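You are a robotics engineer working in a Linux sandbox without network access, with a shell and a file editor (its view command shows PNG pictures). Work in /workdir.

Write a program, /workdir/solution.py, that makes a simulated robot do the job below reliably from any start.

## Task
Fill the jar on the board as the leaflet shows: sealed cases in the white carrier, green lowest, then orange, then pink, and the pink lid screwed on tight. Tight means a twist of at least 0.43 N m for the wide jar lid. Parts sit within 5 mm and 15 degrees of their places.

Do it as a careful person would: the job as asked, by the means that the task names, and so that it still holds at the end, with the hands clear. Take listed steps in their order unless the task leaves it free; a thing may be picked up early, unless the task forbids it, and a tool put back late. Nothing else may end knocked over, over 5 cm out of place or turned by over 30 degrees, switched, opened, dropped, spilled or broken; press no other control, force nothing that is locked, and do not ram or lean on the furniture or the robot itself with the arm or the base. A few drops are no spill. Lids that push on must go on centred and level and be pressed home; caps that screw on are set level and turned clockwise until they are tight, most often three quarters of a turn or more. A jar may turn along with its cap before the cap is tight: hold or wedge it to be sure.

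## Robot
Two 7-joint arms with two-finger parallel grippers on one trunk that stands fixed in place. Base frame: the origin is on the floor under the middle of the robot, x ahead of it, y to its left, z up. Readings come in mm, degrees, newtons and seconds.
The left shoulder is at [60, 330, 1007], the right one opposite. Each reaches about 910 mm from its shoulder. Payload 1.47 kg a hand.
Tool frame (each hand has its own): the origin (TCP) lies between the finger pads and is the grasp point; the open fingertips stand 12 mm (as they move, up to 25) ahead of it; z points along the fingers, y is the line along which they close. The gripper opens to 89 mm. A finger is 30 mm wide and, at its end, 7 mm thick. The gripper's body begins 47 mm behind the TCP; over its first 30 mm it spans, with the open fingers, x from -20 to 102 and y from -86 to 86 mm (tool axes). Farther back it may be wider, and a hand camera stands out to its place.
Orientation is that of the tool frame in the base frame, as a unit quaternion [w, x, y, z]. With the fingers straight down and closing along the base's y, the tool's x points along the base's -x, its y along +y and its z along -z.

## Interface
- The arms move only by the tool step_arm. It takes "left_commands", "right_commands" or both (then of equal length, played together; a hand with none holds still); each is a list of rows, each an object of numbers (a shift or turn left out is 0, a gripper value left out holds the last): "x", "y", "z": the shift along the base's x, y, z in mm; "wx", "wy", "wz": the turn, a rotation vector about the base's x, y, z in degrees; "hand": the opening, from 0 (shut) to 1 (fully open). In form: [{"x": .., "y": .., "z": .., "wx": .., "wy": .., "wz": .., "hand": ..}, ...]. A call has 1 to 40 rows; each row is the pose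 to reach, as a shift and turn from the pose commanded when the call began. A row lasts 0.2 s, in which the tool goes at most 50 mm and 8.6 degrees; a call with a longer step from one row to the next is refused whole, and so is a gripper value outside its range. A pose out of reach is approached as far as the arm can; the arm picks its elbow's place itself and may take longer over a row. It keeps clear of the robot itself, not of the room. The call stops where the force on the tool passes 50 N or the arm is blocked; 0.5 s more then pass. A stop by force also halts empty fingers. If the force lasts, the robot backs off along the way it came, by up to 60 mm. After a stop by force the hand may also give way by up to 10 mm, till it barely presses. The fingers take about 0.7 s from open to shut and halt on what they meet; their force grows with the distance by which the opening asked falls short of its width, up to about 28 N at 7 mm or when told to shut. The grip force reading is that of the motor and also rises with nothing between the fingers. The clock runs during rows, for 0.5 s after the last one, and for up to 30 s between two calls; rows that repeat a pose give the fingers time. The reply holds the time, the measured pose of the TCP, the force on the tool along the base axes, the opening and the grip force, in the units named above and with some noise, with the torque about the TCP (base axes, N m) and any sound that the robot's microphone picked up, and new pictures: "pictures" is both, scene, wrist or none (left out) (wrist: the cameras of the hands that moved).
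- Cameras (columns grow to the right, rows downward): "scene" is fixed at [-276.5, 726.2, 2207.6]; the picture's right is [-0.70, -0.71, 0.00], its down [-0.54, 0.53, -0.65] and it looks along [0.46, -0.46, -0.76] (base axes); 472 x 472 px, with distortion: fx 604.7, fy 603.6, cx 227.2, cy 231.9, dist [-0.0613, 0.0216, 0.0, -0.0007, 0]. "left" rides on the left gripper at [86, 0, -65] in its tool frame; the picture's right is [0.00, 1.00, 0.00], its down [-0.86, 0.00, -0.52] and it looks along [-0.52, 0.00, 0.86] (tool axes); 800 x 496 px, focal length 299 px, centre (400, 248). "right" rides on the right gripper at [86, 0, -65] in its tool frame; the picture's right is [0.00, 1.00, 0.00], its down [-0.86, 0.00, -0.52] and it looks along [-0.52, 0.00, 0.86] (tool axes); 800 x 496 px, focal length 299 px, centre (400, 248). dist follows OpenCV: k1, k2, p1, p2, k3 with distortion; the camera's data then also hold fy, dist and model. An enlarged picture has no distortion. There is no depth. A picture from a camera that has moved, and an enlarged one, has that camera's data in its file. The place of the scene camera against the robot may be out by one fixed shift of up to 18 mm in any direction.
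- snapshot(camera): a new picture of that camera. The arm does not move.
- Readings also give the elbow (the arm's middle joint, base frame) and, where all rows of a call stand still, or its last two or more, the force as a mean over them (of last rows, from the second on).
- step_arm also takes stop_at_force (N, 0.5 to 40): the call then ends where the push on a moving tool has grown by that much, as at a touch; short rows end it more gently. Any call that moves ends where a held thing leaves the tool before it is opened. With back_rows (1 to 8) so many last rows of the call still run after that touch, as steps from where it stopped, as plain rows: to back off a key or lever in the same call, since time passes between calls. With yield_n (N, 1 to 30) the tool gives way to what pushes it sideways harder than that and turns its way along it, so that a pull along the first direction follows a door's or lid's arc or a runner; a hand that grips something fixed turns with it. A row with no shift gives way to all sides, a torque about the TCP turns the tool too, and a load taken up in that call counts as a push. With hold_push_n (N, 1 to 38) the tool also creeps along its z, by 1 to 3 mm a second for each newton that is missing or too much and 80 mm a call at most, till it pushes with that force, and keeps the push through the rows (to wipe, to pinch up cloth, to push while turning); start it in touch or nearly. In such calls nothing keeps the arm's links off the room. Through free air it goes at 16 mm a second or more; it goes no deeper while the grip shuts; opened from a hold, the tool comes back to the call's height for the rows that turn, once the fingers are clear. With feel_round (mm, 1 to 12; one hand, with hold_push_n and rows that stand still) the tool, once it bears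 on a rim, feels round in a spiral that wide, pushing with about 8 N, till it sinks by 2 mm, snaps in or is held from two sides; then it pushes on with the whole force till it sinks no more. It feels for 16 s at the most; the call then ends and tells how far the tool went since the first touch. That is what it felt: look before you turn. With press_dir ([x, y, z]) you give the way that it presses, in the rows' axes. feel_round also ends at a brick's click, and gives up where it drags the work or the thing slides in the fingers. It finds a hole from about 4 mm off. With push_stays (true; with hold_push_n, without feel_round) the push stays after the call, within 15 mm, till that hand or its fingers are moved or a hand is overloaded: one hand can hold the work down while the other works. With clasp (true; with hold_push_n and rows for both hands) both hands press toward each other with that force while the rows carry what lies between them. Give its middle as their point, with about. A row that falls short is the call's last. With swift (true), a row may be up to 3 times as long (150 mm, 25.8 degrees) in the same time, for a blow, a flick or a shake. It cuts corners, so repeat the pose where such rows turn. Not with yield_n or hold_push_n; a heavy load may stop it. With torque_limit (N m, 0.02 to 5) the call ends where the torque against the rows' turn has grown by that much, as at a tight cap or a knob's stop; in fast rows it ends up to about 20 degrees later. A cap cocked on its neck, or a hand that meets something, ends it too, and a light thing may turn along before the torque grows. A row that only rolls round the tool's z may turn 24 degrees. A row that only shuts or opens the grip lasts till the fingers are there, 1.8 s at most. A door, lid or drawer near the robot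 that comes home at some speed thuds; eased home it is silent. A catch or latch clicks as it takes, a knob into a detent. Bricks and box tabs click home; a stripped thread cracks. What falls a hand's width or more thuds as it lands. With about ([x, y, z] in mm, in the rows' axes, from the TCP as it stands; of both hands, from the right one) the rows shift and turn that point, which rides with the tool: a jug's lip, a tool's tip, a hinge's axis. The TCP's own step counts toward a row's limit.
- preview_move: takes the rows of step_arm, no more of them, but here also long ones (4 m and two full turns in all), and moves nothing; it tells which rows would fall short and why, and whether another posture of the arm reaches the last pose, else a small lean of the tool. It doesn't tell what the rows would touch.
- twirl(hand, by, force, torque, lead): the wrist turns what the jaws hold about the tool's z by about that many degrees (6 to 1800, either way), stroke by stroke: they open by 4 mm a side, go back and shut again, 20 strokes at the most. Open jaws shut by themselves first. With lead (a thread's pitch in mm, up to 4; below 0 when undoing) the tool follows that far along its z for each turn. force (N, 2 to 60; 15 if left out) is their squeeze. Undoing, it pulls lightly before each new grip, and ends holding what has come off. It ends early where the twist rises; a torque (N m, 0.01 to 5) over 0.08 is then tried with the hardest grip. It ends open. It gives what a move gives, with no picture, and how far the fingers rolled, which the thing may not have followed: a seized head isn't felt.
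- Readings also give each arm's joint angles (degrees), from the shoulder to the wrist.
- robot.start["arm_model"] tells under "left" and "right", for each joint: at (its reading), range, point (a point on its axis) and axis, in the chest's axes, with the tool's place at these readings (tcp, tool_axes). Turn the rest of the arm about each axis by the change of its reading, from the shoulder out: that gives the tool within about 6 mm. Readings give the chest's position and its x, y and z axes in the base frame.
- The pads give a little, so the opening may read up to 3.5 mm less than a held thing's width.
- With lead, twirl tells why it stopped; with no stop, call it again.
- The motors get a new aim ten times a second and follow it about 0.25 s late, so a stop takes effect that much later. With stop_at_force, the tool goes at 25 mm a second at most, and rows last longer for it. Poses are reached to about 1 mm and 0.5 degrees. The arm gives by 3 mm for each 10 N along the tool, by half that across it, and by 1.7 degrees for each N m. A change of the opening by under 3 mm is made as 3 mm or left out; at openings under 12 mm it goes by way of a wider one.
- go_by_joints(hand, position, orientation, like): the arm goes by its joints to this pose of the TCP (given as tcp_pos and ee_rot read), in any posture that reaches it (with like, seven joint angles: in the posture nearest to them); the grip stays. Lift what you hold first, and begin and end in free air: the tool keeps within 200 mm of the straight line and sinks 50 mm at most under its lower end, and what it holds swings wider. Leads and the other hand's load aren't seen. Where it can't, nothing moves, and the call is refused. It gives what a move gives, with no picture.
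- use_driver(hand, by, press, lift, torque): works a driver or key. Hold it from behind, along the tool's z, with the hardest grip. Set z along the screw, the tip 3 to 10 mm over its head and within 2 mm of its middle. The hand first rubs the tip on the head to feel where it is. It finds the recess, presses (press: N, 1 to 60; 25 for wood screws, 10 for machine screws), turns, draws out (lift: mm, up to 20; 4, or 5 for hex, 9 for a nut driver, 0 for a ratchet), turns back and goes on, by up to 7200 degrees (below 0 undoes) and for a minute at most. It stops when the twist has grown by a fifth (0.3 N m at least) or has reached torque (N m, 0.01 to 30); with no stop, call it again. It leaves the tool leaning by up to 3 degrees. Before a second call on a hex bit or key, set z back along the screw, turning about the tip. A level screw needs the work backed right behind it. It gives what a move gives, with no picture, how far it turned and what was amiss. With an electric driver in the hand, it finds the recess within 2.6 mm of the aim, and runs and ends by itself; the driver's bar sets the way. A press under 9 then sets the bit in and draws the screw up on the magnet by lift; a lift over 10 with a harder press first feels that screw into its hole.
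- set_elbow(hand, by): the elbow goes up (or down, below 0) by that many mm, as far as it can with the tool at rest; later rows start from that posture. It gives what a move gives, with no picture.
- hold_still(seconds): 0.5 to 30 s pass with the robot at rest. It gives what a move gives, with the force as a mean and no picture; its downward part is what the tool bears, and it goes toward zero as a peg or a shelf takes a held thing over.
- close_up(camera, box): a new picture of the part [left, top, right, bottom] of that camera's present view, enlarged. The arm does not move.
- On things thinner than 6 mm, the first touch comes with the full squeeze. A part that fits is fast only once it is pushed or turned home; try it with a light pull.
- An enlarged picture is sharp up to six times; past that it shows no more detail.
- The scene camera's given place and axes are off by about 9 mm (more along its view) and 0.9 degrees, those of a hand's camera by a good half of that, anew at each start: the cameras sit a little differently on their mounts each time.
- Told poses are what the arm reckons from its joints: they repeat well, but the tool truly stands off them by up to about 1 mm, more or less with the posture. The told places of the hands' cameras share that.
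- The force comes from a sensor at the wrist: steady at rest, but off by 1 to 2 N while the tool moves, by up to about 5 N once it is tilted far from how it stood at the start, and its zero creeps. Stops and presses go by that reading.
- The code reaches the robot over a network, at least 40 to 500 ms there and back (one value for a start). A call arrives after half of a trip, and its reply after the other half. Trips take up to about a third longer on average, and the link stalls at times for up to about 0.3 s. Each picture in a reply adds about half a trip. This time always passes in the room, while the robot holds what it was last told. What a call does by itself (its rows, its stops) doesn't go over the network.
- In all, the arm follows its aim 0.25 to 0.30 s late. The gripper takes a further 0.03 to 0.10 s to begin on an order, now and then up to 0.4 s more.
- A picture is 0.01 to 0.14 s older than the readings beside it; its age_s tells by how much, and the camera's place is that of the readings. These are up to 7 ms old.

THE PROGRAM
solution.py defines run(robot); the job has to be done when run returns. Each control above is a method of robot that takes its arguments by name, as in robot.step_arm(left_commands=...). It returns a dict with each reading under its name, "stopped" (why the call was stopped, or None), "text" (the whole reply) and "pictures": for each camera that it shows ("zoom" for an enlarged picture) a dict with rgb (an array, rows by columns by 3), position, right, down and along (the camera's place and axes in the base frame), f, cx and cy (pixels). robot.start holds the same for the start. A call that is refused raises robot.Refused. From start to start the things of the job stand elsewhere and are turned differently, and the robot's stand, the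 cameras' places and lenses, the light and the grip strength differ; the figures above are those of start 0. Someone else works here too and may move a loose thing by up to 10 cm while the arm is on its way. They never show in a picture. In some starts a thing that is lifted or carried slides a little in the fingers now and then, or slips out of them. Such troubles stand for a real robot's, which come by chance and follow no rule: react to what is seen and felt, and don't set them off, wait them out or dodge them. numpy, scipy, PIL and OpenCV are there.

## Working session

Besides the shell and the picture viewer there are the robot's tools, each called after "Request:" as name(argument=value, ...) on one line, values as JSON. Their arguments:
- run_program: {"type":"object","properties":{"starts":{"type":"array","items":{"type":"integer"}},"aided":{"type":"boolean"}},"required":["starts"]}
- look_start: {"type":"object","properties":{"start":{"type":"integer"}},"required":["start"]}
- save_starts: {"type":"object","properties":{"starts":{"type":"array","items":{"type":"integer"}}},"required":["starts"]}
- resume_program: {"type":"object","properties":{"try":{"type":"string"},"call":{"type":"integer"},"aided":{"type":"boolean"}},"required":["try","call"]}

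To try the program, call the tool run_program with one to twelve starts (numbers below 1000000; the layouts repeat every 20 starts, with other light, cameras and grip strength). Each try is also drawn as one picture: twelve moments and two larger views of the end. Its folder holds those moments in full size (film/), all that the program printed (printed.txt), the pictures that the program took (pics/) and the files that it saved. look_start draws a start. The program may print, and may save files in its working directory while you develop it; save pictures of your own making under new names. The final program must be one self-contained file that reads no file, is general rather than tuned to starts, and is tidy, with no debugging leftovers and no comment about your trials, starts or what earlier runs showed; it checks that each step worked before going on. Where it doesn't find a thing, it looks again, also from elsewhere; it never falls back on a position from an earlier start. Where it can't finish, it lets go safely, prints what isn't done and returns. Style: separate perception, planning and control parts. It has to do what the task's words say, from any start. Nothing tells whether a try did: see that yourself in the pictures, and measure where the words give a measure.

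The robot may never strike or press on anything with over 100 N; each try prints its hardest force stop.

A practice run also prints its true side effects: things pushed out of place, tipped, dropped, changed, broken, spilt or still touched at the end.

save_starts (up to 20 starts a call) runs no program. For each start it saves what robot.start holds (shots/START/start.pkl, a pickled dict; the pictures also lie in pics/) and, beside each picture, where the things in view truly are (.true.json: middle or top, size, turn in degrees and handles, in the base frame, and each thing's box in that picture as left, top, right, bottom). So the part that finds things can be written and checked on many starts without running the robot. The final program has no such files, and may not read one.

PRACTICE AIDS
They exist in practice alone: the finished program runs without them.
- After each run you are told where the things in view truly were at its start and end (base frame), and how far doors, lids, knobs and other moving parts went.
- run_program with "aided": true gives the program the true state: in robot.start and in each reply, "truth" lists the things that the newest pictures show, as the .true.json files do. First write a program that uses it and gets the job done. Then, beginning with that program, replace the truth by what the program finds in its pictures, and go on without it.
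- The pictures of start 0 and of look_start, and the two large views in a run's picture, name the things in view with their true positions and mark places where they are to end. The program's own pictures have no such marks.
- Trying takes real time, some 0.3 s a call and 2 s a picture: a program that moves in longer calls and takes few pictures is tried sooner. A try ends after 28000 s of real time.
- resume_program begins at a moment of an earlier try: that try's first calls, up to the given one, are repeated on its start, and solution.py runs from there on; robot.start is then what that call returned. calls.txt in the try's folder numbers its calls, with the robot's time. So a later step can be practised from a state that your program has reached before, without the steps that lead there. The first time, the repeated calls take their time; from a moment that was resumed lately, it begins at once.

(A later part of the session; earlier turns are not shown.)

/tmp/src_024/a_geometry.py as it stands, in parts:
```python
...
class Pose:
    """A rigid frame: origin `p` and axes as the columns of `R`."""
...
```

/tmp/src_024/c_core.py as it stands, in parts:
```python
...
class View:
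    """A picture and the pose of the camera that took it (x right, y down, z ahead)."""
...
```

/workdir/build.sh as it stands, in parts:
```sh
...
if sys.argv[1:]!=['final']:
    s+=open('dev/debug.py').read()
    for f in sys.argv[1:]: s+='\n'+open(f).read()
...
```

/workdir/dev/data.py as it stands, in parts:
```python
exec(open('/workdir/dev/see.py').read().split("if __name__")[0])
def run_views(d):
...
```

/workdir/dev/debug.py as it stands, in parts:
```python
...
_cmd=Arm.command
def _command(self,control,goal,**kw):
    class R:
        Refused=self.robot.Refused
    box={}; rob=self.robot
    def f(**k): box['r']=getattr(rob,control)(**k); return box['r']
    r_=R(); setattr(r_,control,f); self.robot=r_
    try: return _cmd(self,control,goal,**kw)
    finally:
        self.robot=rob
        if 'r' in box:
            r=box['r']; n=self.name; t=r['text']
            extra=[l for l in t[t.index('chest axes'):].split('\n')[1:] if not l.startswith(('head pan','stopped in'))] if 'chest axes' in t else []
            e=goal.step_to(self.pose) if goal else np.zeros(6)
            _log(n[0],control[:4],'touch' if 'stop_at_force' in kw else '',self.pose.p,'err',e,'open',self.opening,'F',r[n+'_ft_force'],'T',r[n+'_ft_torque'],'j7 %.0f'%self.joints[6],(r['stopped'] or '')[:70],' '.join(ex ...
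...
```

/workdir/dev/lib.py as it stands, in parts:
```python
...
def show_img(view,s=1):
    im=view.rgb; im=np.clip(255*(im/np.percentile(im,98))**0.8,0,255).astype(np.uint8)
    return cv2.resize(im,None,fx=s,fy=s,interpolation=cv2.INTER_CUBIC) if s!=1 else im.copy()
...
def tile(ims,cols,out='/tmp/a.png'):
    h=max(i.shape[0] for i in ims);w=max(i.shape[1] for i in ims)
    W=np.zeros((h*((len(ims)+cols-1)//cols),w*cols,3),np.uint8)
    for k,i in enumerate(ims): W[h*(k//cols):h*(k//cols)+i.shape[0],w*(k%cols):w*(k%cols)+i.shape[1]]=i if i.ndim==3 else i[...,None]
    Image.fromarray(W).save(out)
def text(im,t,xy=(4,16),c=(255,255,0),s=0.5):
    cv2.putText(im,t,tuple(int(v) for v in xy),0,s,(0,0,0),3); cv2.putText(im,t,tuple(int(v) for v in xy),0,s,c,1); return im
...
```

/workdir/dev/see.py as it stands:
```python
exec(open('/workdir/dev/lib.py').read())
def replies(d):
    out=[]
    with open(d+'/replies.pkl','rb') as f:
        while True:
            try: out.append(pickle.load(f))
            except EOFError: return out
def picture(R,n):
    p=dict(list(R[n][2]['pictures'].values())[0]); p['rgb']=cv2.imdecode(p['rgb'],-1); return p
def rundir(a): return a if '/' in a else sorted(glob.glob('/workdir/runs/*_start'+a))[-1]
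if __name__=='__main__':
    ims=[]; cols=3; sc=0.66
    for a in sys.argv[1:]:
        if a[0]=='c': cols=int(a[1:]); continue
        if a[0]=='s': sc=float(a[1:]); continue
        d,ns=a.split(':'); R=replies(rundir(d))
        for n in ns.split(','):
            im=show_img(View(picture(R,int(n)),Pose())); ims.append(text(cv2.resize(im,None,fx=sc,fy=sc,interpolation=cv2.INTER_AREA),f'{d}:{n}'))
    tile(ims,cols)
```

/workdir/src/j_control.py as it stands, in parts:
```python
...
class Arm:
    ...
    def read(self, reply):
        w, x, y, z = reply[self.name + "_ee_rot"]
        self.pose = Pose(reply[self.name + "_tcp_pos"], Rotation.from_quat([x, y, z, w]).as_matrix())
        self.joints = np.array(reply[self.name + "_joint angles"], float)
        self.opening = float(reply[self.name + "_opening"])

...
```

Request:
run_program(starts=[600,601,602,604,606,607,608,612,614,616,617,618], aided=true)

```text
start 600: the program ran to its end; ended at 181 s after 96 calls; force stops 0; side effects: none; picture: runs/025_start600/film.png
truly, at the start (base frame, mm): case carrier middle [484.0, -2.0, 805.0], turned -87.0 degrees; sealed case middle [603.0, 265.0, 770.0], turned -7.0 degrees; sealed case middle [663.0, 281.0, 770.0], turned 120.0 degrees; sealed case middle [518.0, -104.0, 770.0], turned 33.0 degrees; sealed case middle [705.0, 121.0, 770.0], turned -103.0 degrees; sealed case middle [637.0, 127.0, 770.0], turned -7.0 degrees; sealed case middle [449.0, -244.0, 770.0], turned 116.0 degrees; sealed case middle [575.0, 147.0, 770.0], turned -35.0 degrees; sealed case middle [443.0, -156.0, 770.0], turned -166.0 degrees; sealed case middle [460.0, 271.0, 770.0], turned 12.0 degrees; wide jar lid middle [627.0, -230.0, 782.0], turned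 69.0 degrees; jar board middle [577.0, 10.0, 759.0], turned -90.0 degrees; wide jar middle [637.0, 10.0, 810.0], turned -90.0 degrees
truly, at the end (base frame, mm): case carrier middle [505.0, 10.0, 805.0], turned 0.0 degrees; sealed case middle [492.0, 35.0, 774.0], turned -150.0 degrees; sealed case middle [515.0, -21.0, 774.0], turned 8.0 degrees; sealed case middle [530.0, 16.0, 774.0], turned 89.0 degrees; sealed case middle [705.0, 121.0, 770.0], turned -103.0 degrees; sealed case middle [637.0, 127.0, 770.0], turned -7.0 degrees; sealed case middle [449.0, -244.0, 770.0], turned 116.0 degrees; sealed case middle [575.0, 147.0, 770.0], turned -35.0 degrees; sealed case middle [443.0, -156.0, 770.0], turned -166.0 degrees; sealed case middle [460.0, 271.0, 770.0], turned 12.0 degrees; wide jar lid middle [627.0, -230.0, 782.0], turned 69.0 degrees; jar board middle [577.0, 10.0, 759.0], turned -90.0 degrees; wide jar middle [636.0, 10.0, 810.0], turned -90.0 degrees; jar lid middle [805.0, -48.0, 859.0], turned -160.0 degrees; knobbed jar middle [805.0, -48.0, 800.0], turned -160.0 degrees; case lid middle [894.0, -13.0, 784.0], turned to -0.0 degrees (shut 0.0, open 170.0)
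truly, parts that move: case lid turns from 0 (shut) to 170 (open) degrees: -0 at the start, -0 to -0 on the way, -0 at the end; case lid turns from 0 (shut) to 170 (open) degrees: -0 at the start, -0 to -0 on the way, -0 at the end; case lid turns from 0 (shut) to 170 (open) degrees: -0 at the start, -0 to -0 on the way, -0 at the end; case lid turns from 0 (shut) to 170 (open) degrees: -0 at the start, -0 to -0 on the way, -0 at the end
[76] drop 2 green [-26.   24.8   0. ]
[81] in jar 81
[87] short 0.41608268756219247
[88] up 88
[96] out 96
calls 96 robot s 180.6 real s 444

start 601: the program ran to its end; ended at 241 s after 141 calls; force stops 0; side effects: none; picture: runs/025_start601/film.png
truly, at the start (base frame, mm): case carrier middle [455.0, -40.0, 805.0], turned -60.0 degrees; sealed case middle [536.0, 83.0, 770.0], turned -18.0 degrees; sealed case middle [678.0, 139.0, 764.0], turned 89.0 degrees; sealed case middle [484.0, -239.0, 770.0], turned -163.0 degrees; sealed case middle [603.0, 219.0, 770.0], turned -123.0 degrees; sealed case middle [445.0, 198.0, 770.0], turned -145.0 degrees; sealed case middle [384.0, -243.0, 767.0], turned -71.0 degrees; sealed case middle [509.0, 191.0, 770.0], turned 110.0 degrees; sealed case middle [472.0, -169.0, 770.0], turned -30.0 degrees; sealed case middle [650.0, 57.0, 770.0], turned 81.0 degrees; wide jar lid middle [585.0, -225.0, 782.0], turned -90.0 degrees; jar board middle [527.0, -40.0, 759.0], turned -90.0 degrees; wide jar middle [587.0, -40.0, 810.0], turned -90.0 degrees
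truly, at the end (base frame, mm): case carrier middle [455.0, -41.0, 805.0], turned 120.0 degrees; sealed case middle [481.0, -45.0, 774.0], turned 89.0 degrees; sealed case middle [439.0, -62.0, 774.0], turned -31.0 degrees; sealed case middle [440.0, -18.0, 774.0], turned -157.0 degrees; sealed case middle [480.0, -17.0, 782.0], turned -176.0 degrees; sealed case middle [445.0, 198.0, 770.0], turned -145.0 degrees; sealed case middle [383.0, -243.0, 767.0], turned -71.0 degrees; sealed case middle [509.0, 191.0, 770.0], turned 110.0 degrees; sealed case middle [472.0, -169.0, 770.0], turned -30.0 degrees; sealed case middle [650.0, 57.0, 770.0], turned 81.0 degrees; wide jar lid middle [585.0, -225.0, 782.0], turned -90.0 degrees; jar board middle [527.0, -40.0, 759.0], turned -90.0 degrees; wide jar middle [587.0, -40.0, 810.0], turned -90.0 degrees; jar lid middle [755.0, -98.0, 859.0], turned -160.0 degrees; knobbed jar middle [755.0, -98.0, 800.0], turned -160.0 degrees; case lid middle [844.0, -63.0, 784.0], turned to -0.0 degrees (shut 0.0, open 170.0)
truly, parts that move: case lid turns from 0 (shut) to 170 (open) degrees: -0 at the start, -0 to -0 on the way, -0 at the end; case lid turns from 0 (shut) to 170 (open) degrees: -0 at the start, -0 to -0 on the way, -0 at the end; case lid turns from 0 (shut) to 170 (open) degrees: -0 at the start, -0 to -0 on the way, -0 at the end
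[17] Trouble: the carrier is no longer where it was seen.
[121] drop 3 orange [-20.  -18.6   0. ]
[126] in jar 126
[132] short 0.2041280215449922
[133] up 133
[141] out 141
calls 141 robot s 240.8 real s 606

start 602: the program ran to its end; ended at 305 s after 180 calls; force stops 0; side effects: none; picture: runs/025_start602/film.png
truly, at the start (base frame, mm): case carrier middle [305.0, -40.0, 805.0], turned -60.0 degrees; sealed case middle [483.0, 63.0, 770.0], turned -178.0 degrees; sealed case middle [413.0, 238.0, 770.0], turned 17.0 degrees; sealed case middle [302.0, -174.0, 770.0], turned -80.0 degrees; sealed case middle [305.0, 120.0, 770.0], turned 88.0 degrees; sealed case middle [404.0, -151.0, 770.0], turned -37.0 degrees; sealed case middle [250.0, -270.0, 770.0], turned 55.0 degrees; sealed case middle [521.0, 141.0, 767.0], turned -69.0 degrees; sealed case middle [390.0, 74.0, 770.0], turned -93.0 degrees; sealed case middle [244.0, 232.0, 770.0], turned -176.0 degrees; wide jar lid middle [407.0, -303.0, 782.0], turned -87.0 degrees; jar lid middle [605.0, -98.0, 859.0], turned -160.0 degrees; wide jar middle [437.0, -40.0, 810.0], turned -90.0 degrees; jar leaflet middle [620.0, -375.0, 883.0], turned -90.0 degrees; jar board middle [377.0, -40.0, 759.0], turned -90.0 degrees; knobbed jar middle [605.0, -98.0, 800.0], turned -160.0 degrees
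truly, at the end (base frame, mm): case carrier middle [306.0, -39.0, 805.0], turned 0.0 degrees; sealed case middle [331.0, -39.0, 774.0], turned 92.0 degrees; sealed case middle [297.0, -63.0, 774.0], turned -31.0 degrees; sealed case middle [292.0, -14.0, 774.0], turned -155.0 degrees; sealed case middle [292.0, -14.0, 792.0], turned -139.0 degrees; sealed case middle [333.0, -41.0, 792.0], turned 84.0 degrees; sealed case middle [271.0, -39.0, 782.0], turned -67.0 degrees; sealed case middle [521.0, 141.0, 766.0], turned -69.0 degrees; sealed case middle [390.0, 74.0, 770.0], turned -93.0 degrees; sealed case middle [244.0, 232.0, 770.0], turned -176.0 degrees; wide jar lid middle [407.0, -303.0, 782.0], turned -87.0 degrees; jar board middle [377.0, -40.0, 759.0], turned -90.0 degrees; wide jar middle [437.0, -39.0, 810.0], turned -90.0 degrees; jar lid middle [605.0, -98.0, 859.0], turned -160.0 degrees; knobbed jar middle [605.0, -98.0, 800.0], turned -160.0 degrees; case lid middle [694.0, -63.0, 784.0], turned to -0.0 degrees (shut 0.0, open 170.0)
truly, parts that move: case lid turns from 0 (shut) to 170 (open) degrees: -0 at the start, -0 to -0 on the way, -0 at the end; case lid turns from 0 (shut) to 170 (open) degrees: -0 at the start, -0 to -0 on the way, -0 at the end; case lid turns from 0 (shut) to 170 (open) degrees: -0 at the start, -0 to -0 on the way, -0 at the end; case lid turns from 0 (shut) to 170 (open) degrees: -0 at the start, -0 to -0 on the way, -0 at the end
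[74] Trouble: the green case slipped out of the fingers.
[160] drop 5 orange [11.2 15.1  0. ]
[165] in jar 165
[171] short 0.9138344293204093
[172] up 172
[180] out 180
calls 180 robot s 304.7 real s 717

start 604: the program ran to its end; ended at 242 s after 125 calls; force stops 0; side effects: none; picture: runs/025_start604/film.png
truly, at the start (base frame, mm): case carrier middle [355.0, 10.0, 805.0], turned -60.0 degrees; sealed case middle [509.0, 283.0, 770.0], turned -47.0 degrees; sealed case middle [334.0, 245.0, 770.0], turned -110.0 degrees; sealed case middle [283.0, -188.0, 766.0], turned -34.0 degrees; sealed case middle [444.0, 238.0, 770.0], turned -63.0 degrees; sealed case middle [448.0, 155.0, 770.0], turned -158.0 degrees; sealed case middle [305.0, -265.0, 770.0], turned 141.0 degrees; sealed case middle [506.0, 182.0, 770.0], turned -96.0 degrees; sealed case middle [377.0, -243.0, 770.0], turned -113.0 degrees; sealed case middle [309.0, 188.0, 770.0], turned 94.0 degrees; wide jar lid middle [485.0, -175.0, 782.0], turned -90.0 degrees; wide jar middle [487.0, 10.0, 810.0], turned -90.0 degrees; jar board middle [427.0, 10.0, 759.0], turned -90.0 degrees; case lid middle [603.0, 342.0, 769.0], turned to -0.0 degrees (shut 0.0, open 170.0); jar lid middle [655.0, -48.0, 859.0], turned -160.0 degrees; spare case middle [603.0, 342.0, 759.0], turned -96.0 degrees
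truly, at the end (base frame, mm): case carrier middle [355.0, 10.0, 805.0], turned -120.0 degrees; sealed case middle [380.0, 10.0, 774.0], turned 91.0 degrees; sealed case middle [338.0, -2.0, 782.0], turned 172.0 degrees; sealed case middle [344.0, 34.0, 774.0], turned -143.0 degrees; sealed case middle [444.0, 238.0, 770.0], turned -63.0 degrees; sealed case middle [448.0, 155.0, 770.0], turned -158.0 degrees; sealed case middle [305.0, -265.0, 770.0], turned 141.0 degrees; sealed case middle [506.0, 182.0, 770.0], turned -96.0 degrees; sealed case middle [377.0, -243.0, 770.0], turned -113.0 degrees; sealed case middle [309.0, 188.0, 770.0], turned 94.0 degrees; wide jar lid middle [485.0, -175.0, 782.0], turned -90.0 degrees; jar board middle [427.0, 10.0, 759.0], turned -90.0 degrees; wide jar middle [487.0, 9.0, 810.0], turned -90.0 degrees; jar lid middle [655.0, -48.0, 859.0], turned -160.0 degrees; knobbed jar middle [655.0, -48.0, 800.0], turned -160.0 degrees; case lid middle [744.0, -13.0, 784.0], turned to -0.0 degrees (shut 0.0, open 170.0)
truly, parts that move: case lid turns from 0 (shut) to 170 (open) degrees: -0 at the start, -0 to -0 on the way, -0 at the end; case lid turns from 0 (shut) to 170 (open) degrees: -0 at the start, -0 to -0 on the way, -0 at the end; case lid turns from 0 (shut) to 170 (open) degrees: -0 at the start, -0 to -0 on the way, -0 at the end; case lid turns from 0 (shut) to 170 (open) degrees: -0 at the start, -0 to -0 on the way, -0 at the end
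[35] Trouble: the green case is no longer where it was seen.
[105] drop 2 green [11.1 -1.5  0. ]
[110] in jar 110
[116] short 0.5159139759578715
[117] up 117
[125] out 125
calls 125 robot s 241.2 real s 527

start 606: the program ran to its end; ended at 412 s after 194 calls; force stops 0; side effects: none; picture: runs/025_start606/film.png
truly, at the start (base frame, mm): case carrier middle [355.0, 10.0, 805.0], turned -60.0 degrees; sealed case middle [499.0, 302.0, 765.0], turned -90.0 degrees; sealed case middle [523.0, 110.0, 770.0], turned 36.0 degrees; sealed case middle [304.0, -170.0, 770.0], turned 15.0 degrees; sealed case middle [295.0, -115.0, 770.0], turned -175.0 degrees; sealed case middle [315.0, 192.0, 770.0], turned 104.0 degrees; sealed case middle [361.0, -266.0, 770.0], turned -4.0 degrees; sealed case middle [551.0, 261.0, 770.0], turned 1.0 degrees; sealed case middle [352.0, -100.0, 770.0], turned -98.0 degrees; sealed case middle [466.0, 109.0, 770.0], turned 176.0 degrees; wide jar lid middle [476.0, -195.0, 782.0], turned 82.0 degrees; jar leaflet middle [670.0, -325.0, 883.0], turned -90.0 degrees; wide jar middle [487.0, 10.0, 810.0], turned -90.0 degrees; jar board middle [427.0, 10.0, 759.0], turned -90.0 degrees; jar lid middle [655.0, -48.0, 859.0], turned -160.0 degrees; knobbed jar middle [655.0, -48.0, 800.0], turned -160.0 degrees
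truly, at the end (base frame, mm): case carrier middle [356.0, 9.0, 805.0], turned -120.0 degrees; sealed case middle [341.0, 33.0, 774.0], turned -149.0 degrees; sealed case middle [340.0, -15.0, 774.0], turned -27.0 degrees; sealed case middle [382.0, 7.0, 774.0], turned 89.0 degrees; sealed case middle [341.0, -14.0, 792.0], turned -36.0 degrees; sealed case middle [381.0, 7.0, 792.0], turned 93.0 degrees; sealed case middle [339.0, 31.0, 792.0], turned -147.0 degrees; sealed case middle [551.0, 261.0, 770.0], turned 1.0 degrees; sealed case middle [352.0, -100.0, 770.0], turned -98.0 degrees; sealed case middle [338.0, 39.0, 818.0], turned -116.0 degrees; wide jar lid middle [476.0, -195.0, 782.0], turned 82.0 degrees; jar board middle [427.0, 10.0, 759.0], turned -90.0 degrees; wide jar middle [488.0, 10.0, 810.0], turned -90.0 degrees; jar lid middle [655.0, -48.0, 859.0], turned -160.0 degrees; knobbed jar middle [655.0, -48.0, 800.0], turned -160.0 degrees; case lid middle [744.0, -13.0, 784.0], turned to -0.0 degrees (shut 0.0, open 170.0)
truly, parts that move: case lid turns from 0 (shut) to 170 (open) degrees: -0 at the start, -0 to -0 on the way, -0 at the end; case lid turns from 0 (shut) to 170 (open) degrees: -0 at the start, -0 to -0 on the way, -0 at the end; case lid turns from 0 (shut) to 170 (open) degrees: -0 at the start, -0 to -0 on the way, -0 at the end; case lid turns from 0 (shut) to 170 (open) degrees: -0 at the start, -0 to -0 on the way, -0 at the end
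[87] Trouble: the green case is no longer where it was seen.
[174] drop 6 pink [ 16.2 -18.9   0. ]
[179] in jar 179
[185] short 0.11780237337017613
[186] up 186
[194] out 194
calls 194 robot s 411.0 real s 900

start 607: the program ran to its end; ended at 151 s after 75 calls; force stops 0; side effects: none; picture: runs/025_start607/film.png
truly, at the start (base frame, mm): case carrier middle [344.0, 89.0, 805.0], turned 83.0 degrees; sealed case middle [576.0, 218.0, 765.0], turned -165.0 degrees; sealed case middle [295.0, 248.0, 770.0], turned -175.0 degrees; sealed case middle [280.0, -133.0, 765.0], turned 176.0 degrees; sealed case middle [283.0, 187.0, 766.0], turned -118.0 degrees; sealed case middle [423.0, 207.0, 770.0], turned 65.0 degrees; sealed case middle [353.0, -206.0, 770.0], turned 9.0 degrees; sealed case middle [433.0, 337.0, 770.0], turned 27.0 degrees; sealed case middle [352.0, -50.0, 770.0], turned -98.0 degrees; sealed case middle [352.0, 295.0, 770.0], turned -113.0 degrees; wide jar lid middle [446.0, -174.0, 782.0], turned -1.0 degrees; jar lid middle [655.0, 2.0, 859.0], turned -160.0 degrees; wide jar middle [487.0, 60.0, 810.0], turned -90.0 degrees; jar leaflet middle [670.0, -275.0, 883.0], turned -90.0 degrees; jar board middle [427.0, 60.0, 759.0], turned -90.0 degrees; knobbed jar middle [655.0, 2.0, 800.0], turned -160.0 degrees
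truly, at the end (base frame, mm): case carrier middle [487.0, 60.0, 809.0], turned 60.0 degrees; sealed case middle [683.0, 307.0, 759.0], turned 67.0 degrees; sealed case middle [461.0, 60.0, 778.0], turned -90.0 degrees; sealed case middle [500.0, 37.0, 778.0], turned 29.0 degrees; sealed case middle [283.0, 187.0, 766.0], turned -117.0 degrees; sealed case middle [423.0, 207.0, 770.0], turned 65.0 degrees; sealed case middle [353.0, -206.0, 770.0], turned 9.0 degrees; sealed case middle [433.0, 337.0, 770.0], turned 27.0 degrees; sealed case middle [352.0, -50.0, 770.0], turned -98.0 degrees; sealed case middle [352.0, 295.0, 770.0], turned -113.0 degrees; wide jar lid middle [446.0, -174.0, 782.0], turned -1.0 degrees; wide jar middle [487.0, 60.0, 810.0], turned -90.0 degrees; jar lid middle [655.0, 2.0, 859.0], turned -160.0 degrees; case lid middle [655.0, 385.0, 769.0], turned to -0.0 degrees (shut 0.0, open 170.0); spare case middle [655.0, 385.0, 759.0], turned -87.0 degrees; knobbed jar middle [655.0, 2.0, 800.0], turned -160.0 degrees
truly, parts that move: case lid turns from 0 (shut) to 170 (open) degrees: -0 at the start, -0 to -0 on the way, -0 at the end; case lid turns from 0 (shut) to 170 (open) degrees: -0 at the start, -0 to -0 on the way, -0 at the end; case lid turns from 0 (shut) to 170 (open) degrees: -0 at the start, -0 to -0 on the way, -0 at the end
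ame + "_commands": [{"hand": opening / FULL_OPENING}]})
    ~~~~~~~~~~~~^^^^^^^^^^^^^^^^^^^^^^^^^^^^^^^^^^^^^^^^^^^^^^^^^^^^^^^^^^^^^^^^^^^^^^^^^^^^^^^^^^^^^^^
  File "solution.py", line 1915, in _command
    try: return _cmd(self,control,goal,**kw)
                ~~~~^^^^^^^^^^^^^^^^^^^^^^^^
  File "solution.py", line 1326, in command
    reply = getattr(self.robot, control)(**arguments)
  File "solution.py", line 1913, in f
    def f(**k): box['r']=getattr(rob,control)(**k); return box['r']
                         ~~~~~~~^^^^^^^^^^^^^
AttributeError: 'R' object has no attribute 'step_arm'

calls 75 robot s 150.8 real s 380

start 608: the program ran to its end; ended at 117 s after 61 calls; force stops 0; side effects: none; picture: runs/025_start608/film.png
truly, at the start (base frame, mm): case carrier middle [266.0, -9.0, 805.0], turned -5.0 degrees; sealed case middle [229.0, 153.0, 765.0], turned 177.0 degrees; sealed case middle [355.0, 163.0, 770.0], turned 99.0 degrees; sealed case middle [268.0, -136.0, 770.0], turned 77.0 degrees; sealed case middle [330.0, 259.0, 770.0], turned 129.0 degrees; sealed case middle [430.0, 173.0, 770.0], turned -156.0 degrees; sealed case middle [302.0, -230.0, 770.0], turned -93.0 degrees; sealed case middle [457.0, 266.0, 770.0], turned -38.0 degrees; sealed case middle [247.0, -254.0, 770.0], turned 120.0 degrees; sealed case middle [524.0, 201.0, 766.0], turned -42.0 degrees; wide jar lid middle [420.0, -203.0, 782.0], turned -19.0 degrees; wide jar middle [437.0, 10.0, 810.0], turned -90.0 degrees; jar leaflet middle [620.0, -325.0, 883.0], turned -90.0 degrees; jar lid middle [605.0, -48.0, 859.0], turned -160.0 degrees; jar board middle [377.0, 10.0, 759.0], turned -90.0 degrees; knobbed jar middle [605.0, -48.0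, 800.0], turned -160.0 degrees
truly, at the end (base frame, mm): case carrier middle [306.0, 11.0, 805.0], turned 120.0 degrees; sealed case middle [229.0, 153.0, 765.0], turned 177.0 degrees; sealed case middle [319.0, 42.0, 774.0], turned -105.0 degrees; sealed case middle [268.0, -136.0, 770.0], turned 77.0 degrees; sealed case middle [330.0, 259.0, 770.0], turned 129.0 degrees; sealed case middle [430.0, 173.0, 770.0], turned -156.0 degrees; sealed case middle [302.0, -230.0, 770.0], turned -93.0 degrees; sealed case middle [457.0, 266.0, 770.0], turned -38.0 degrees; sealed case middle [247.0, -254.0, 770.0], turned 120.0 degrees; sealed case middle [524.0, 201.0, 766.0], turned -42.0 degrees; wide jar lid middle [420.0, -203.0, 782.0], turned -19.0 degrees; jar board middle [377.0, 10.0, 759.0], turned -90.0 degrees; wide jar middle [437.0, 10.0, 810.0], turned -90.0 degrees; jar lid middle [605.0, -48.0, 859.0], turned -160.0 degrees; knobbed jar middle [605.0, -48.0, 800.0], turned -160.0 degrees; case lid middle [694.0, -13.0, 784.0], turned to -0.0 degrees (shut 0.0, open 170.0)
truly, parts that move: case lid turns from 0 (shut) to 170 (open) degrees: -0 at the start, -0 to -0 on the way, -0 at the end; case lid turns from 0 (shut) to 170 (open) degrees: -0 at the start, -0 to -0 on the way, -0 at the end; case lid turns from 0 (shut) to 170 (open) degrees: -0 at the start, -0 to -0 on the way, -0 at the end
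[41] drop 0 green [-20.4 -13.6   0. ]
[46] in jar 46
[52] short 0.4015246114434543
[53] up 53
[61] out 61
calls 61 robot s 116.9 real s 316

start 612: the program ran to its end; ended at 181 s after 86 calls; force stops 0; side effects: none; picture: runs/025_start612/film.png
truly, at the start (base frame, mm): case carrier middle [355.0, 10.0, 805.0], turned -60.0 degrees; sealed case middle [544.0, 156.0, 770.0], turned -139.0 degrees; sealed case middle [354.0, 121.0, 770.0], turned -118.0 degrees; sealed case middle [449.0, -278.0, 767.0], turned -106.0 degrees; sealed case middle [458.0, 181.0, 770.0], turned -156.0 degrees; sealed case middle [427.0, 270.0, 770.0], turned 140.0 degrees; sealed case middle [282.0, -129.0, 766.0], turned 147.0 degrees; sealed case middle [314.0, 255.0, 770.0], turned 53.0 degrees; sealed case middle [419.0, 123.0, 770.0], turned 79.0 degrees; sealed case middle [558.0, 220.0, 770.0], turned -25.0 degrees; wide jar lid middle [485.0, -175.0, 782.0], turned -90.0 degrees; jar lid middle [655.0, -48.0, 859.0], turned -160.0 degrees; wide jar middle [487.0, 10.0, 810.0], turned -90.0 degrees; jar leaflet middle [670.0, -325.0, 883.0], turned -90.0 degrees; jar board middle [427.0, 10.0, 759.0], turned -90.0 degrees; knobbed jar middle [655.0, -48.0, 800.0], turned -160.0 degrees
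truly, at the end (base frame, mm): case carrier middle [484.0, 11.0, 809.0], turned 60.0 degrees; sealed case middle [457.0, 11.0, 778.0], turned -92.0 degrees; sealed case middle [498.0, -13.0, 778.0], turned 30.0 degrees; sealed case middle [497.0, 34.0, 778.0], turned 149.0 degrees; sealed case middle [458.0, 181.0, 770.0], turned -156.0 degrees; sealed case middle [389.0, 226.0, 770.0], turned 147.0 degrees; sealed case middle [282.0, -129.0, 766.0], turned 147.0 degrees; sealed case middle [314.0, 255.0, 770.0], turned 53.0 degrees; sealed case middle [419.0, 123.0, 770.0], turned 79.0 degrees; sealed case middle [558.0, 220.0, 770.0], turned -25.0 degrees; wide jar lid middle [485.0, -175.0, 782.0], turned -90.0 degrees; case lid middle [604.0, 422.0, 769.0], turned to -0.0 degrees (shut 0.0, open 170.0); sorting tray middle [630.0, 380.0, 761.0], turned -88.0 degrees; spare case middle [604.0, 422.0, 759.0], turned -83.0 degrees; jar board middle [427.0, 10.0, 759.0], turned -90.0 degrees; wide jar middle [487.0, 10.0, 810.0], turned -90.0 degrees
truly, parts that move: case lid turns from 0 (shut) to 170 (open) degrees: -0 at the start, -0 to -0 on the way, -0 at the end; case lid turns from 0 (shut) to 170 (open) degrees: -0 at the start, -0 to -0 on the way, -0 at the end; case lid turns from 0 (shut) to 170 (open) degrees: -0 at the start, -0 to -0 on the way, -0 at the end
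Traceback (most recent call last):
  File "solution.py", line 2018, in run
    if 'RESUME' in globals(): RESUME(robot)
                              ~~~~~~^^^^^^^
  File "solution.py", line 2045, in RESUME
    move=job.take(colour,lambda cases: job.planner.case_move(cases,job.layer,job.arm_order()))
  File "solution.py", line 1641, in take
    raise Trouble(f"the {thing.name} is no longer where it was seen")
<run_path>.Trouble: the orange case is no longer where it was seen

calls 86 robot s 180.1 real s 435

start 614: the program ran to its end; ended at 210 s after 113 calls; force stops 0; side effects: none; picture: runs/025_start614/film.png
truly, at the start (base frame, mm): case carrier middle [305.0, 60.0, 805.0], turned -60.0 degrees; sealed case middle [359.0, 245.0, 770.0], turned -53.0 degrees; sealed case middle [233.0, 313.0, 767.0], turned -37.0 degrees; sealed case middle [244.0, -159.0, 770.0], turned -103.0 degrees; sealed case middle [267.0, 239.0, 770.0], turned -120.0 degrees; sealed case middle [462.0, 194.0, 770.0], turned 177.0 degrees; sealed case middle [349.0, -233.0, 765.0], turned 63.0 degrees; sealed case middle [331.0, 332.0, 770.0], turned 22.0 degrees; sealed case middle [302.0, -50.0, 770.0], turned -98.0 degrees; sealed case middle [524.0, 260.0, 766.0], turned -24.0 degrees; wide jar lid middle [435.0, -125.0, 782.0], turned -90.0 degrees; jar lid middle [605.0, 2.0, 859.0], turned -160.0 degrees; wide jar middle [437.0, 60.0, 810.0], turned -90.0 degrees; jar board middle [377.0, 60.0, 759.0], turned -90.0 degrees; knobbed jar middle [605.0, 2.0, 800.0], turned -160.0 degrees; jar leaflet middle [620.0, -275.0, 883.0], turned -90.0 degrees
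truly, at the end (base frame, mm): case carrier middle [304.0, 59.0, 805.0], turned 0.0 degrees; sealed case middle [331.0, 62.0, 774.0], turned 82.0 degrees; sealed case middle [326.0, 35.0, 782.0], turned 150.0 degrees; sealed case middle [292.0, 84.0, 774.0], turned -154.0 degrees; sealed case middle [267.0, 239.0, 770.0], turned -120.0 degrees; sealed case middle [462.0, 194.0, 770.0], turned 177.0 degrees; sealed case middle [349.0, -233.0, 765.0], turned 63.0 degrees; sealed case middle [331.0, 332.0, 770.0], turned 22.0 degrees; sealed case middle [302.0, -50.0, 770.0], turned -98.0 degrees; sealed case middle [524.0, 260.0, 766.0], turned -24.0 degrees; wide jar lid middle [435.0, -125.0, 782.0], turned -90.0 degrees; jar board middle [377.0, 60.0, 759.0], turned -90.0 degrees; wide jar middle [437.0, 60.0, 810.0], turned -90.0 degrees
truly, parts that move: case lid turns from 0 (shut) to 170 (open) degrees: -0 at the start, -0 to -0 on the way, -0 at the end; case lid turns from 0 (shut) to 170 (open) degrees: -0 at the start, -0 to -0 on the way, -0 at the end; case lid turns from 0 (shut) to 170 (open) degrees: -0 at the start, -0 to -0 on the way, -0 at the end
[93] drop 2 green [-6.2 12.4  0. ]
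[98] in jar 98
[104] short 0.26792166425890845
[105] up 105
[113] out 113
calls 113 robot s 210.3 real s 502

start 616: the program ran to its end; ended at 82 s after 40 calls; force stops 0; side effects: none; picture: runs/025_start616/film.png
truly, at the start (base frame, mm): case carrier middle [279.0, -37.0, 805.0], turned 20.0 degrees; sealed case middle [480.0, 253.0, 765.0], turned -1.0 degrees; sealed case middle [231.0, 87.0, 766.0], turned 132.0 degrees; sealed case middle [381.0, -166.0, 770.0], turned -74.0 degrees; sealed case middle [482.0, 147.0, 770.0], turned 170.0 degrees; sealed case middle [461.0, 60.0, 770.0], turned -170.0 degrees; sealed case middle [307.0, -300.0, 770.0], turned -152.0 degrees; sealed case middle [376.0, 90.0, 770.0], turned -167.0 degrees; sealed case middle [387.0, 188.0, 770.0], turned 44.0 degrees; sealed case middle [296.0, 212.0, 770.0], turned 153.0 degrees; wide jar lid middle [433.0, -289.0, 782.0], turned -164.0 degrees; jar lid middle [605.0, -98.0, 859.0], turned -160.0 degrees; wide jar middle [437.0, -40.0, 810.0], turned -90.0 degrees; knobbed jar middle [605.0, -98.0, 800.0], turned -160.0 degrees; jar board middle [377.0, -40.0, 759.0], turned -90.0 degrees; jar leaflet middle [620.0, -375.0, 883.0], turned -90.0 degrees
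truly, at the end (base frame, mm): case carrier middle [437.0, -41.0, 809.0], turned 60.0 degrees; sealed case middle [480.0, 253.0, 765.0], turned 0.0 degrees; sealed case middle [337.0, 26.0, 770.0], turned -147.0 degrees; sealed case middle [381.0, -166.0, 770.0], turned -74.0 degrees; sealed case middle [482.0, 147.0, 770.0], turned 170.0 degrees; sealed case middle [461.0, 60.0, 770.0], turned -170.0 degrees; sealed case middle [307.0, -300.0, 770.0], turned -152.0 degrees; sealed case middle [376.0, 90.0, 770.0], turned -167.0 degrees; sealed case middle [387.0, 188.0, 770.0], turned 44.0 degrees; sealed case middle [296.0, 212.0, 770.0], turned 153.0 degrees; wide jar lid middle [433.0, -289.0, 782.0], turned -164.0 degrees; wide jar middle [437.0, -40.0, 810.0], turned -90.0 degrees; jar board middle [377.0, -40.0, 759.0], turned -90.0 degrees; jar lid middle [605.0, -98.0, 859.0], turned -160.0 degrees; knobbed jar middle [605.0, -98.0, 800.0], turned -160.0 degrees; case lid middle [553.0, 292.0, 769.0], turned to -0.0 degrees (shut 0.0, open 170.0)
truly, parts that move: case lid turns from 0 (shut) to 170 (open) degrees: -0 at the start, -0 to -0 on the way, -0 at the end; case lid turns from 0 (shut) to 170 (open) degrees: -0 at the start, -0 to -0 on the way, -0 at the end; case lid turns from 0 (shut) to 170 (open) degrees: -0 at the start, -0 to -0 on the way, -0 at the end
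ame + "_commands": [{"hand": opening / FULL_OPENING}]})
    ~~~~~~~~~~~~^^^^^^^^^^^^^^^^^^^^^^^^^^^^^^^^^^^^^^^^^^^^^^^^^^^^^^^^^^^^^^^^^^^^^^^^^^^^^^^^^^^^^^^
  File "solution.py", line 1915, in _command
    try: return _cmd(self,control,goal,**kw)
                ~~~~^^^^^^^^^^^^^^^^^^^^^^^^
  File "solution.py", line 1326, in command
    reply = getattr(self.robot, control)(**arguments)
  File "solution.py", line 1913, in f
    def f(**k): box['r']=getattr(rob,control)(**k); return box['r']
                         ~~~~~~~^^^^^^^^^^^^^
AttributeError: 'R' object has no attribute 'step_arm'

calls 40 robot s 81.6 real s 229

start 617: the program ran to its end; ended at 299 s after 163 calls; force stops 0; side effects: none; picture: runs/025_start617/film.png
truly, at the start (base frame, mm): case carrier middle [355.0, 60.0, 805.0], turned -60.0 degrees; sealed case middle [523.0, 310.0, 770.0], turned -72.0 degrees; sealed case middle [373.0, 220.0, 770.0], turned 78.0 degrees; sealed case middle [491.0, -76.0, 770.0], turned 90.0 degrees; sealed case middle [560.0, 248.0, 770.0], turned -96.0 degrees; sealed case middle [438.0, 202.0, 770.0], turned 30.0 degrees; sealed case middle [280.0, -120.0, 765.0], turned -167.0 degrees; sealed case middle [379.0, 279.0, 770.0], turned -62.0 degrees; sealed case middle [314.0, -62.0, 770.0], turned 75.0 degrees; sealed case middle [453.0, 298.0, 770.0], turned 128.0 degrees; wide jar lid middle [475.0, -233.0, 780.0], turned 135.0 degrees; wide jar middle [487.0, 60.0, 810.0], turned -90.0 degrees; jar board middle [427.0, 60.0, 759.0], turned -90.0 degrees; jar lid middle [655.0, 2.0, 859.0], turned -160.0 degrees; jar leaflet middle [670.0, -275.0, 883.0], turned -90.0 degrees; knobbed jar middle [655.0, 2.0, 800.0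], turned -160.0 degrees
truly, at the end (base frame, mm): case carrier middle [356.0, 59.0, 805.0], turned 120.0 degrees; sealed case middle [383.0, 61.0, 774.0], turned 91.0 degrees; sealed case middle [342.0, 82.0, 774.0], turned -145.0 degrees; sealed case middle [340.0, 37.0, 774.0], turned -20.0 degrees; sealed case middle [342.0, 85.0, 792.0], turned -152.0 degrees; sealed case middle [381.0, 65.0, 792.0], turned 90.0 degrees; sealed case middle [377.0, 32.0, 784.0], turned 9.0 degrees; sealed case middle [379.0, 279.0, 770.0], turned -62.0 degrees; sealed case middle [314.0, -62.0, 770.0], turned 75.0 degrees; sealed case middle [453.0, 298.0, 770.0], turned 128.0 degrees; wide jar lid middle [475.0, -233.0, 780.0], turned 135.0 degrees; jar board middle [427.0, 60.0, 759.0], turned -90.0 degrees; wide jar middle [487.0, 61.0, 810.0], turned -90.0 degrees; jar lid middle [655.0, 2.0, 859.0], turned -160.0 degrees; knobbed jar middle [655.0, 2.0, 800.0], turned -160.0 degrees; case lid middle [744.0, 37.0, 784.0], turned to -0.0 degrees (shut 0.0, open 170.0)
truly, parts that move: case lid turns from 0 (shut) to 170 (open) degrees: -0 at the start, -0 to -0 on the way, -0 at the end; case lid turns from 0 (shut) to 170 (open) degrees: -0 at the start, -0 to -0 on the way, -0 at the end; case lid turns from 0 (shut) to 170 (open) degrees: -0 at the start, -0 to -0 on the way, -0 at the end; case lid turns from 0 (shut) to 170 (open) degrees: -0 at the start, -0 to -0 on the way, -0 at the end
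[143] drop 5 orange [-26.4  32.    0. ]
[148] in jar 148
[154] short 0.43356482806978797
[155] up 155
[163] out 163
calls 163 robot s 298.2 real s 686

start 618: the program ran to its end; ended at 585 s after 301 calls; force stops 0; side effects: none; picture: runs/025_start618/film.png
truly, at the start (base frame, mm): case carrier middle [355.0, 60.0, 805.0], turned -60.0 degrees; sealed case middle [485.0, 319.0, 770.0], turned 122.0 degrees; sealed case middle [575.0, 236.0, 765.0], turned 19.0 degrees; sealed case middle [282.0, -72.0, 766.0], turned 25.0 degrees; sealed case middle [455.0, 185.0, 770.0], turned 126.0 degrees; sealed case middle [296.0, 275.0, 770.0], turned 15.0 degrees; sealed case middle [303.0, -213.0, 770.0], turned 133.0 degrees; sealed case middle [331.0, 350.0, 766.0], turned 33.0 degrees; sealed case middle [391.0, 240.0, 770.0], turned 59.0 degrees; sealed case middle [420.0, 336.0, 770.0], turned 162.0 degrees; wide jar lid middle [456.0, -163.0, 782.0], turned 162.0 degrees; jar lid middle [655.0, 2.0, 859.0], turned -160.0 degrees; wide jar middle [487.0, 60.0, 810.0], turned -90.0 degrees; jar leaflet middle [670.0, -275.0, 883.0], turned -90.0 degrees; jar board middle [427.0, 60.0, 759.0], turned -90.0 degrees; knobbed jar middle [655.0, 2.0, 800.0], turned -160.0 degrees
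truly, at the end (base frame, mm): case carrier middle [488.0, 60.0, 809.0], turned 180.0 degrees; sealed case middle [462.0, 60.0, 778.0], turned -89.0 degrees; sealed case middle [503.0, 83.0, 778.0], turned 148.0 degrees; sealed case middle [501.0, 35.0, 778.0], turned 26.0 degrees; sealed case middle [505.0, 87.0, 796.0], turned 102.0 degrees; sealed case middle [463.0, 59.0, 796.0], turned -91.0 degrees; sealed case middle [502.0, 38.0, 796.0], turned 29.0 degrees; sealed case middle [331.0, 351.0, 766.0], turned 32.0 degrees; sealed case middle [391.0, 240.0, 770.0], turned 59.0 degrees; sealed case middle [420.0, 336.0, 770.0], turned 162.0 degrees; wide jar lid middle [456.0, -163.0, 782.0], turned 162.0 degrees; wide jar middle [488.0, 60.0, 810.0], turned -90.0 degrees; jar lid middle [655.0, 2.0, 859.0], turned -160.0 degrees; jar board middle [427.0, 60.0, 759.0], turned -90.0 degrees; knobbed jar middle [655.0, 2.0, 800.0], turned -160.0 degrees; case lid middle [744.0, 37.0, 784.0], turned to -0.0 degrees (shut 0.0, open 170.0)
truly, parts that move: case lid turns from 0 (shut) to 170 (open) degrees: -0 at the start, -0 to -0 on the way, -0 at the end; case lid turns from 0 (shut) to 170 (open) degrees: -0 at the start, -0 to -0 on the way, -0 at the end; case lid turns from 0 (shut) to 170 (open) degrees: -0 at the start, -0 to -0 on the way, -0 at the end; case lid turns from 0 (shut) to 170 (open) degrees: -0 at the start, -0 to -0 on the way, -0 at the end
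[106] Trouble: the carrier is not seen where it was.
[124] Trouble: the carrier is not seen where it was.
[297] Trouble: the orange case slipped out of the fingers.
calls 301 robot s 584.5 real s 1292
```

```bash
cd /workdir; python3 - <<'E'
s=open('dev/debug.py').read()
old=s[s.index("def _command(self,control,goal,**kw):"):s.index("        if 'r' in box:")]
new='''def _command(self,control,goal,**kw):
    box={}; rob=self.robot
    class R:
        def __getattr__(s,name):
            if name!=control or box: return getattr(rob,name)
            def f(**k): box['r']=getattr(rob,control)(**k); return box['r']
            return f
    self.robot=R()
    try: return _cmd(self,control,goal,**kw)
    finally:
        self.robot=rob
'''
open('dev/debug.py','w').write(s.replace(old,new))
E
cat > /tmp/t3.py <<'E'
exec(open('/workdir/dev/see.py').read().split("if __name__")[0])
ims=[]
for s,a,b in((600,81,96),(601,126,141),(602,165,180),(604,110,125),(606,179,194),(608,46,61),(614,98,113),(617,148,163)):
    R=replies(f'runs/025_start{s}')
    for n in(a,b):
        im=show_img(View(picture(R,n),Pose()))[40:440,200:600]; ims.append(text(cv2.resize(im,None,fx=.7,fy=.7,interpolation=cv2.INTER_AREA),f'{s}:{n}'))
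tile(ims,4)
E
python3 /tmp/t3.py; grep -h "TRUTH" runs/025_start600/log.txt | head -8 | cut -c1-250
```

```text
[ 81 154.3]    TRUTH in case carrier [635.0, 10.0, 809.0] [101.0, 101.0, 89.0] None {'yaw': -180.0, 'tilt': 0, 'foot_top_z': [765.0, 854.0]}
[ 81 154.3]    TRUTH in sealed case [648.0, -13.0, 778.0] [35.0, 35.0, 18.0] None {'yaw': 29.0, 'tilt': 0, 'foot_top_z': [769.0, 787.0]}
[ 81 154.3]    TRUTH in sealed case [623.0, 41.0, 778.0] [35.0, 35.0, 18.0] None {'yaw': -170.0, 'tilt': 0, 'foot_top_z': [769.0, 787.0]}
[ 81 154.3]    TRUTH in sealed case [610.0, 4.0, 778.0] [35.0, 35.0, 18.0] None {'yaw': -90.0, 'tilt': 0, 'foot_top_z': [769.0, 787.0]}
[ 81 154.3]    TRUTH in sealed case [705.0, 121.0, 770.0] [35.0, 35.0, 18.0] None {'yaw': -103.0, 'tilt': 0, 'foot_top_z': [761.0, 779.0]}
[ 81 154.3]    TRUTH in sealed case [637.0, 127.0, 770.0] [35.0, 35.0, 18.0] None {'yaw': -7.0, 'tilt': 0, 'foot_top_z': [761.0, 779.0]}
[ 81 154.3]    TRUTH in sealed case [449.0, -244.0, 770.0] [35.0, 35.0, 18.0] None {'yaw': 116.0, 'tilt': 0, 'foot_top_z': [761.0, 779.0]}
[ 81 154.3]    TRUTH in sealed case [575.0, 147.0, 770.0] [35.0, 35.0, 18.0] None {'yaw': -35.0, 'tilt': 0, 'foot_top_z': [761.0, 779.0]}
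```

View /tmp/a.png

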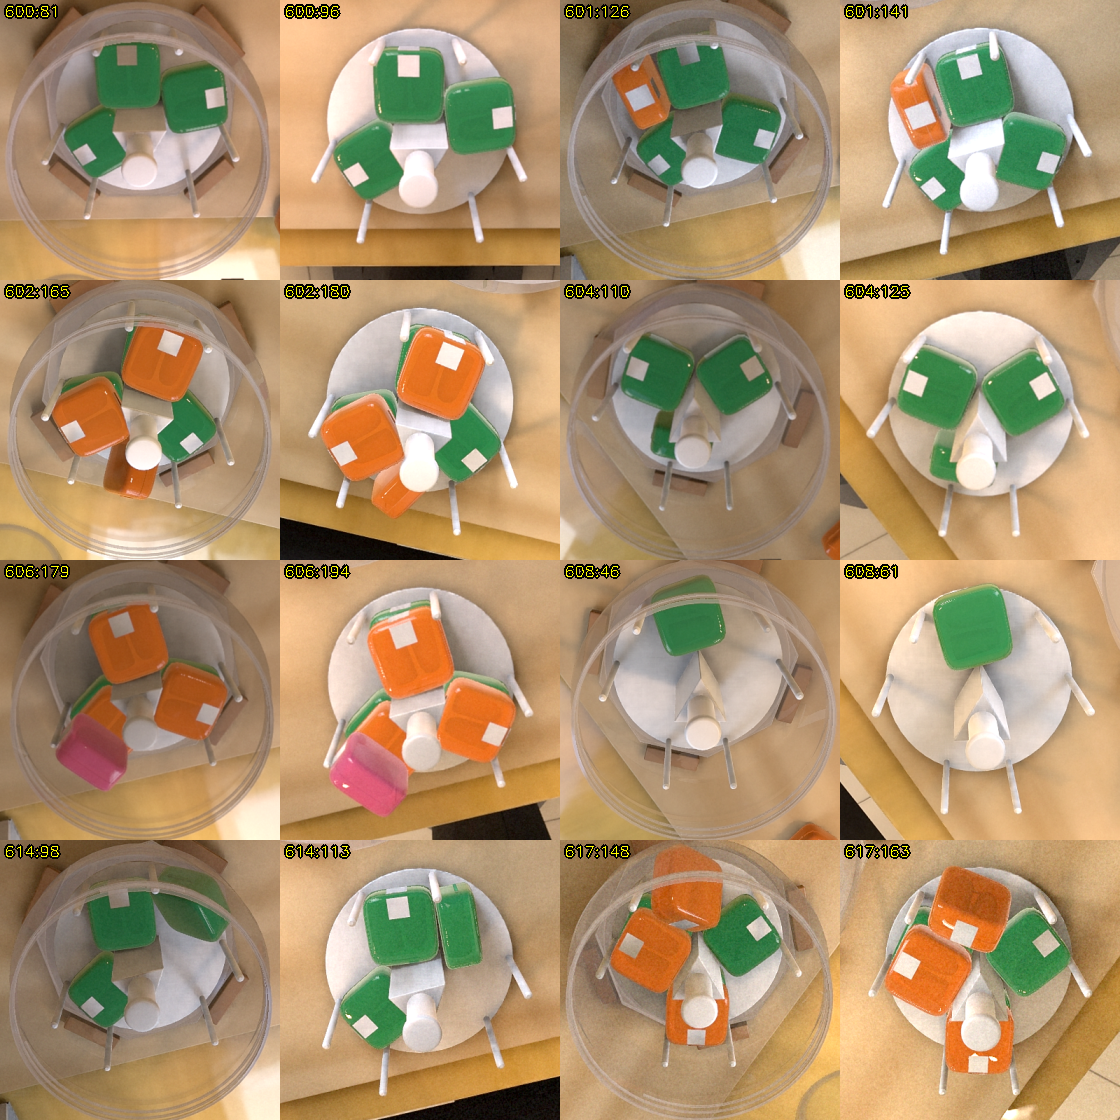

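```bash
cd /workdir; grep -E "PRINT|=====|BAYS|carrier'\]|CARRIER" runs/025_start618/log.txt | cut -c1-200 | sed -n '/^\[ 8[0-9]/,/^\[15/p' | head -40; python3 dev/see.py 618:$(grep -E "PRINT.*carrier is not seen" runs/025_start618/log.txt | sed 's/^\[ *\([0-9]*\).*/\1/' | paste -sd,) c2 s0.8
```

```text
[ 81 146.1]    fit ['carrier'] sup 0.72 [488.2  59.2 765.7] yaw -179.9 tilt 0.0 moved [-0.2  0.4 -0.1 -0.  -0.   0.1]
[ 81 146.1]    BAYS 0 cover 0.78 0.86 0.43 | 0: 2.8° -2.0 6.1 z0.0 t0.7 s0.77 | 1: 1.3° -0.3 -0.4 z0.1 t0.9 s0.78 | 2: -1.8° 0.6 -0.7 z-0.0 t0.1 s0.65
[ 81 146.1] ===== lift_carrier
[ 84 155.3]    fit ['carrier'] sup 0.70 [488.9  59.7 765.7] yaw -179.9 tilt 0.0 moved [ 0.7  0.5  0.   0.  -0.   0.1]
[ 96 175.8] ===== set_right
[ 98 179.5]    fit ['carrier'] sup 0.86 [355.6  59.  761.6] yaw 0.0 tilt 0.1 moved [ 0.7 -0.4 -0.1  0.  -0.  -0. ]
[ 98 179.5]    BAYS 0 cover 0.69 0.90 0.87 | 0: 3.1° -1.8 6.6 z0.0 t0.6 s0.68 | 1: 0.8° 1.6 -1.0 z-0.2 t0.8 s0.75 | 2: -3.0° -0.5 -3.1 z0.2 t1.1 s0.71
[106 195.9]    fit ['carrier'] sup 0.31 [356.2  57.  761.4] yaw 2.1 tilt 0.1 moved [ 0.6 -2.  -0.2 -0.   0.   2.1]
[106 195.9] PRINT Trouble: the carrier is not seen where it was.
[106 195.9] ===== recover
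[109 202.6] ===== set_right
[115 221.3]    fit ['carrier'] sup 0.82 [358.2  54.1 761.3] yaw 117.9 tilt 0.0 moved [ 0.  -0.4  0.3  0.  -0.  -0.2]
[115 221.3]    BAYS 0 cover 0.90 0.86 0.71 | 0: 0.8° 1.6 -1.0 z-0.1 t0.8 s0.75 | 1: -3.1° -0.4 -2.9 z0.0 t1.0 s0.71 | 2: 2.8° -1.8 6.4 z0.1 t0.7 s0.68
[124 238.6]    fit ['carrier'] sup 0.32 [358.4  51.7 761.3] yaw 118.7 tilt 0.0 moved [ 0.3 -2.4 -0.   0.   0.   0.8]
[124 238.6] PRINT Trouble: the carrier is not seen where it was.
[124 238.6] ===== recover
[127 245.2] ===== set_right
[133 262.8]    fit ['carrier'] sup 0.83 [359.6  49.6 761.4] yaw 115.7 tilt 0.0 moved [ 0.4 -0.2  0.1  0.  -0.   0. ]
[133 262.8]    BAYS 0 cover 0.90 0.87 0.74 | 0: 0.6° 1.6 -1.0 z0.0 t0.8 s0.75 | 1: -2.9° -0.5 -3.0 z0.2 t1.0 s0.72 | 2: 2.5° -1.8 6.2 z0.1 t0.7 s0.68
[142 282.6]    fit ['carrier'] sup 0.71 [359.5  50.4 761.3] yaw 115.7 tilt 0.0 moved [-0.2  0.7 -0.   0.   0.  -0. ]
[142 282.6]    BAYS 0 cover 0.89 0.91 0.79 | 0: 0.9° 1.2 -0.7 z0.2 t0.6 s0.68 | 1: -0.3° 1.1 0.1 z-0.0 t0.6 s0.72 | 2: 2.4° -1.8 5.9 z0.1 t0.2 s0.63
[150 299.2]    fit ['carrier'] sup 0.38 [360.5  47.5 761.2] yaw 117.0 tilt 0.0 moved [ 1.  -2.9 -0.2 -0.  -0.   1.3]
```

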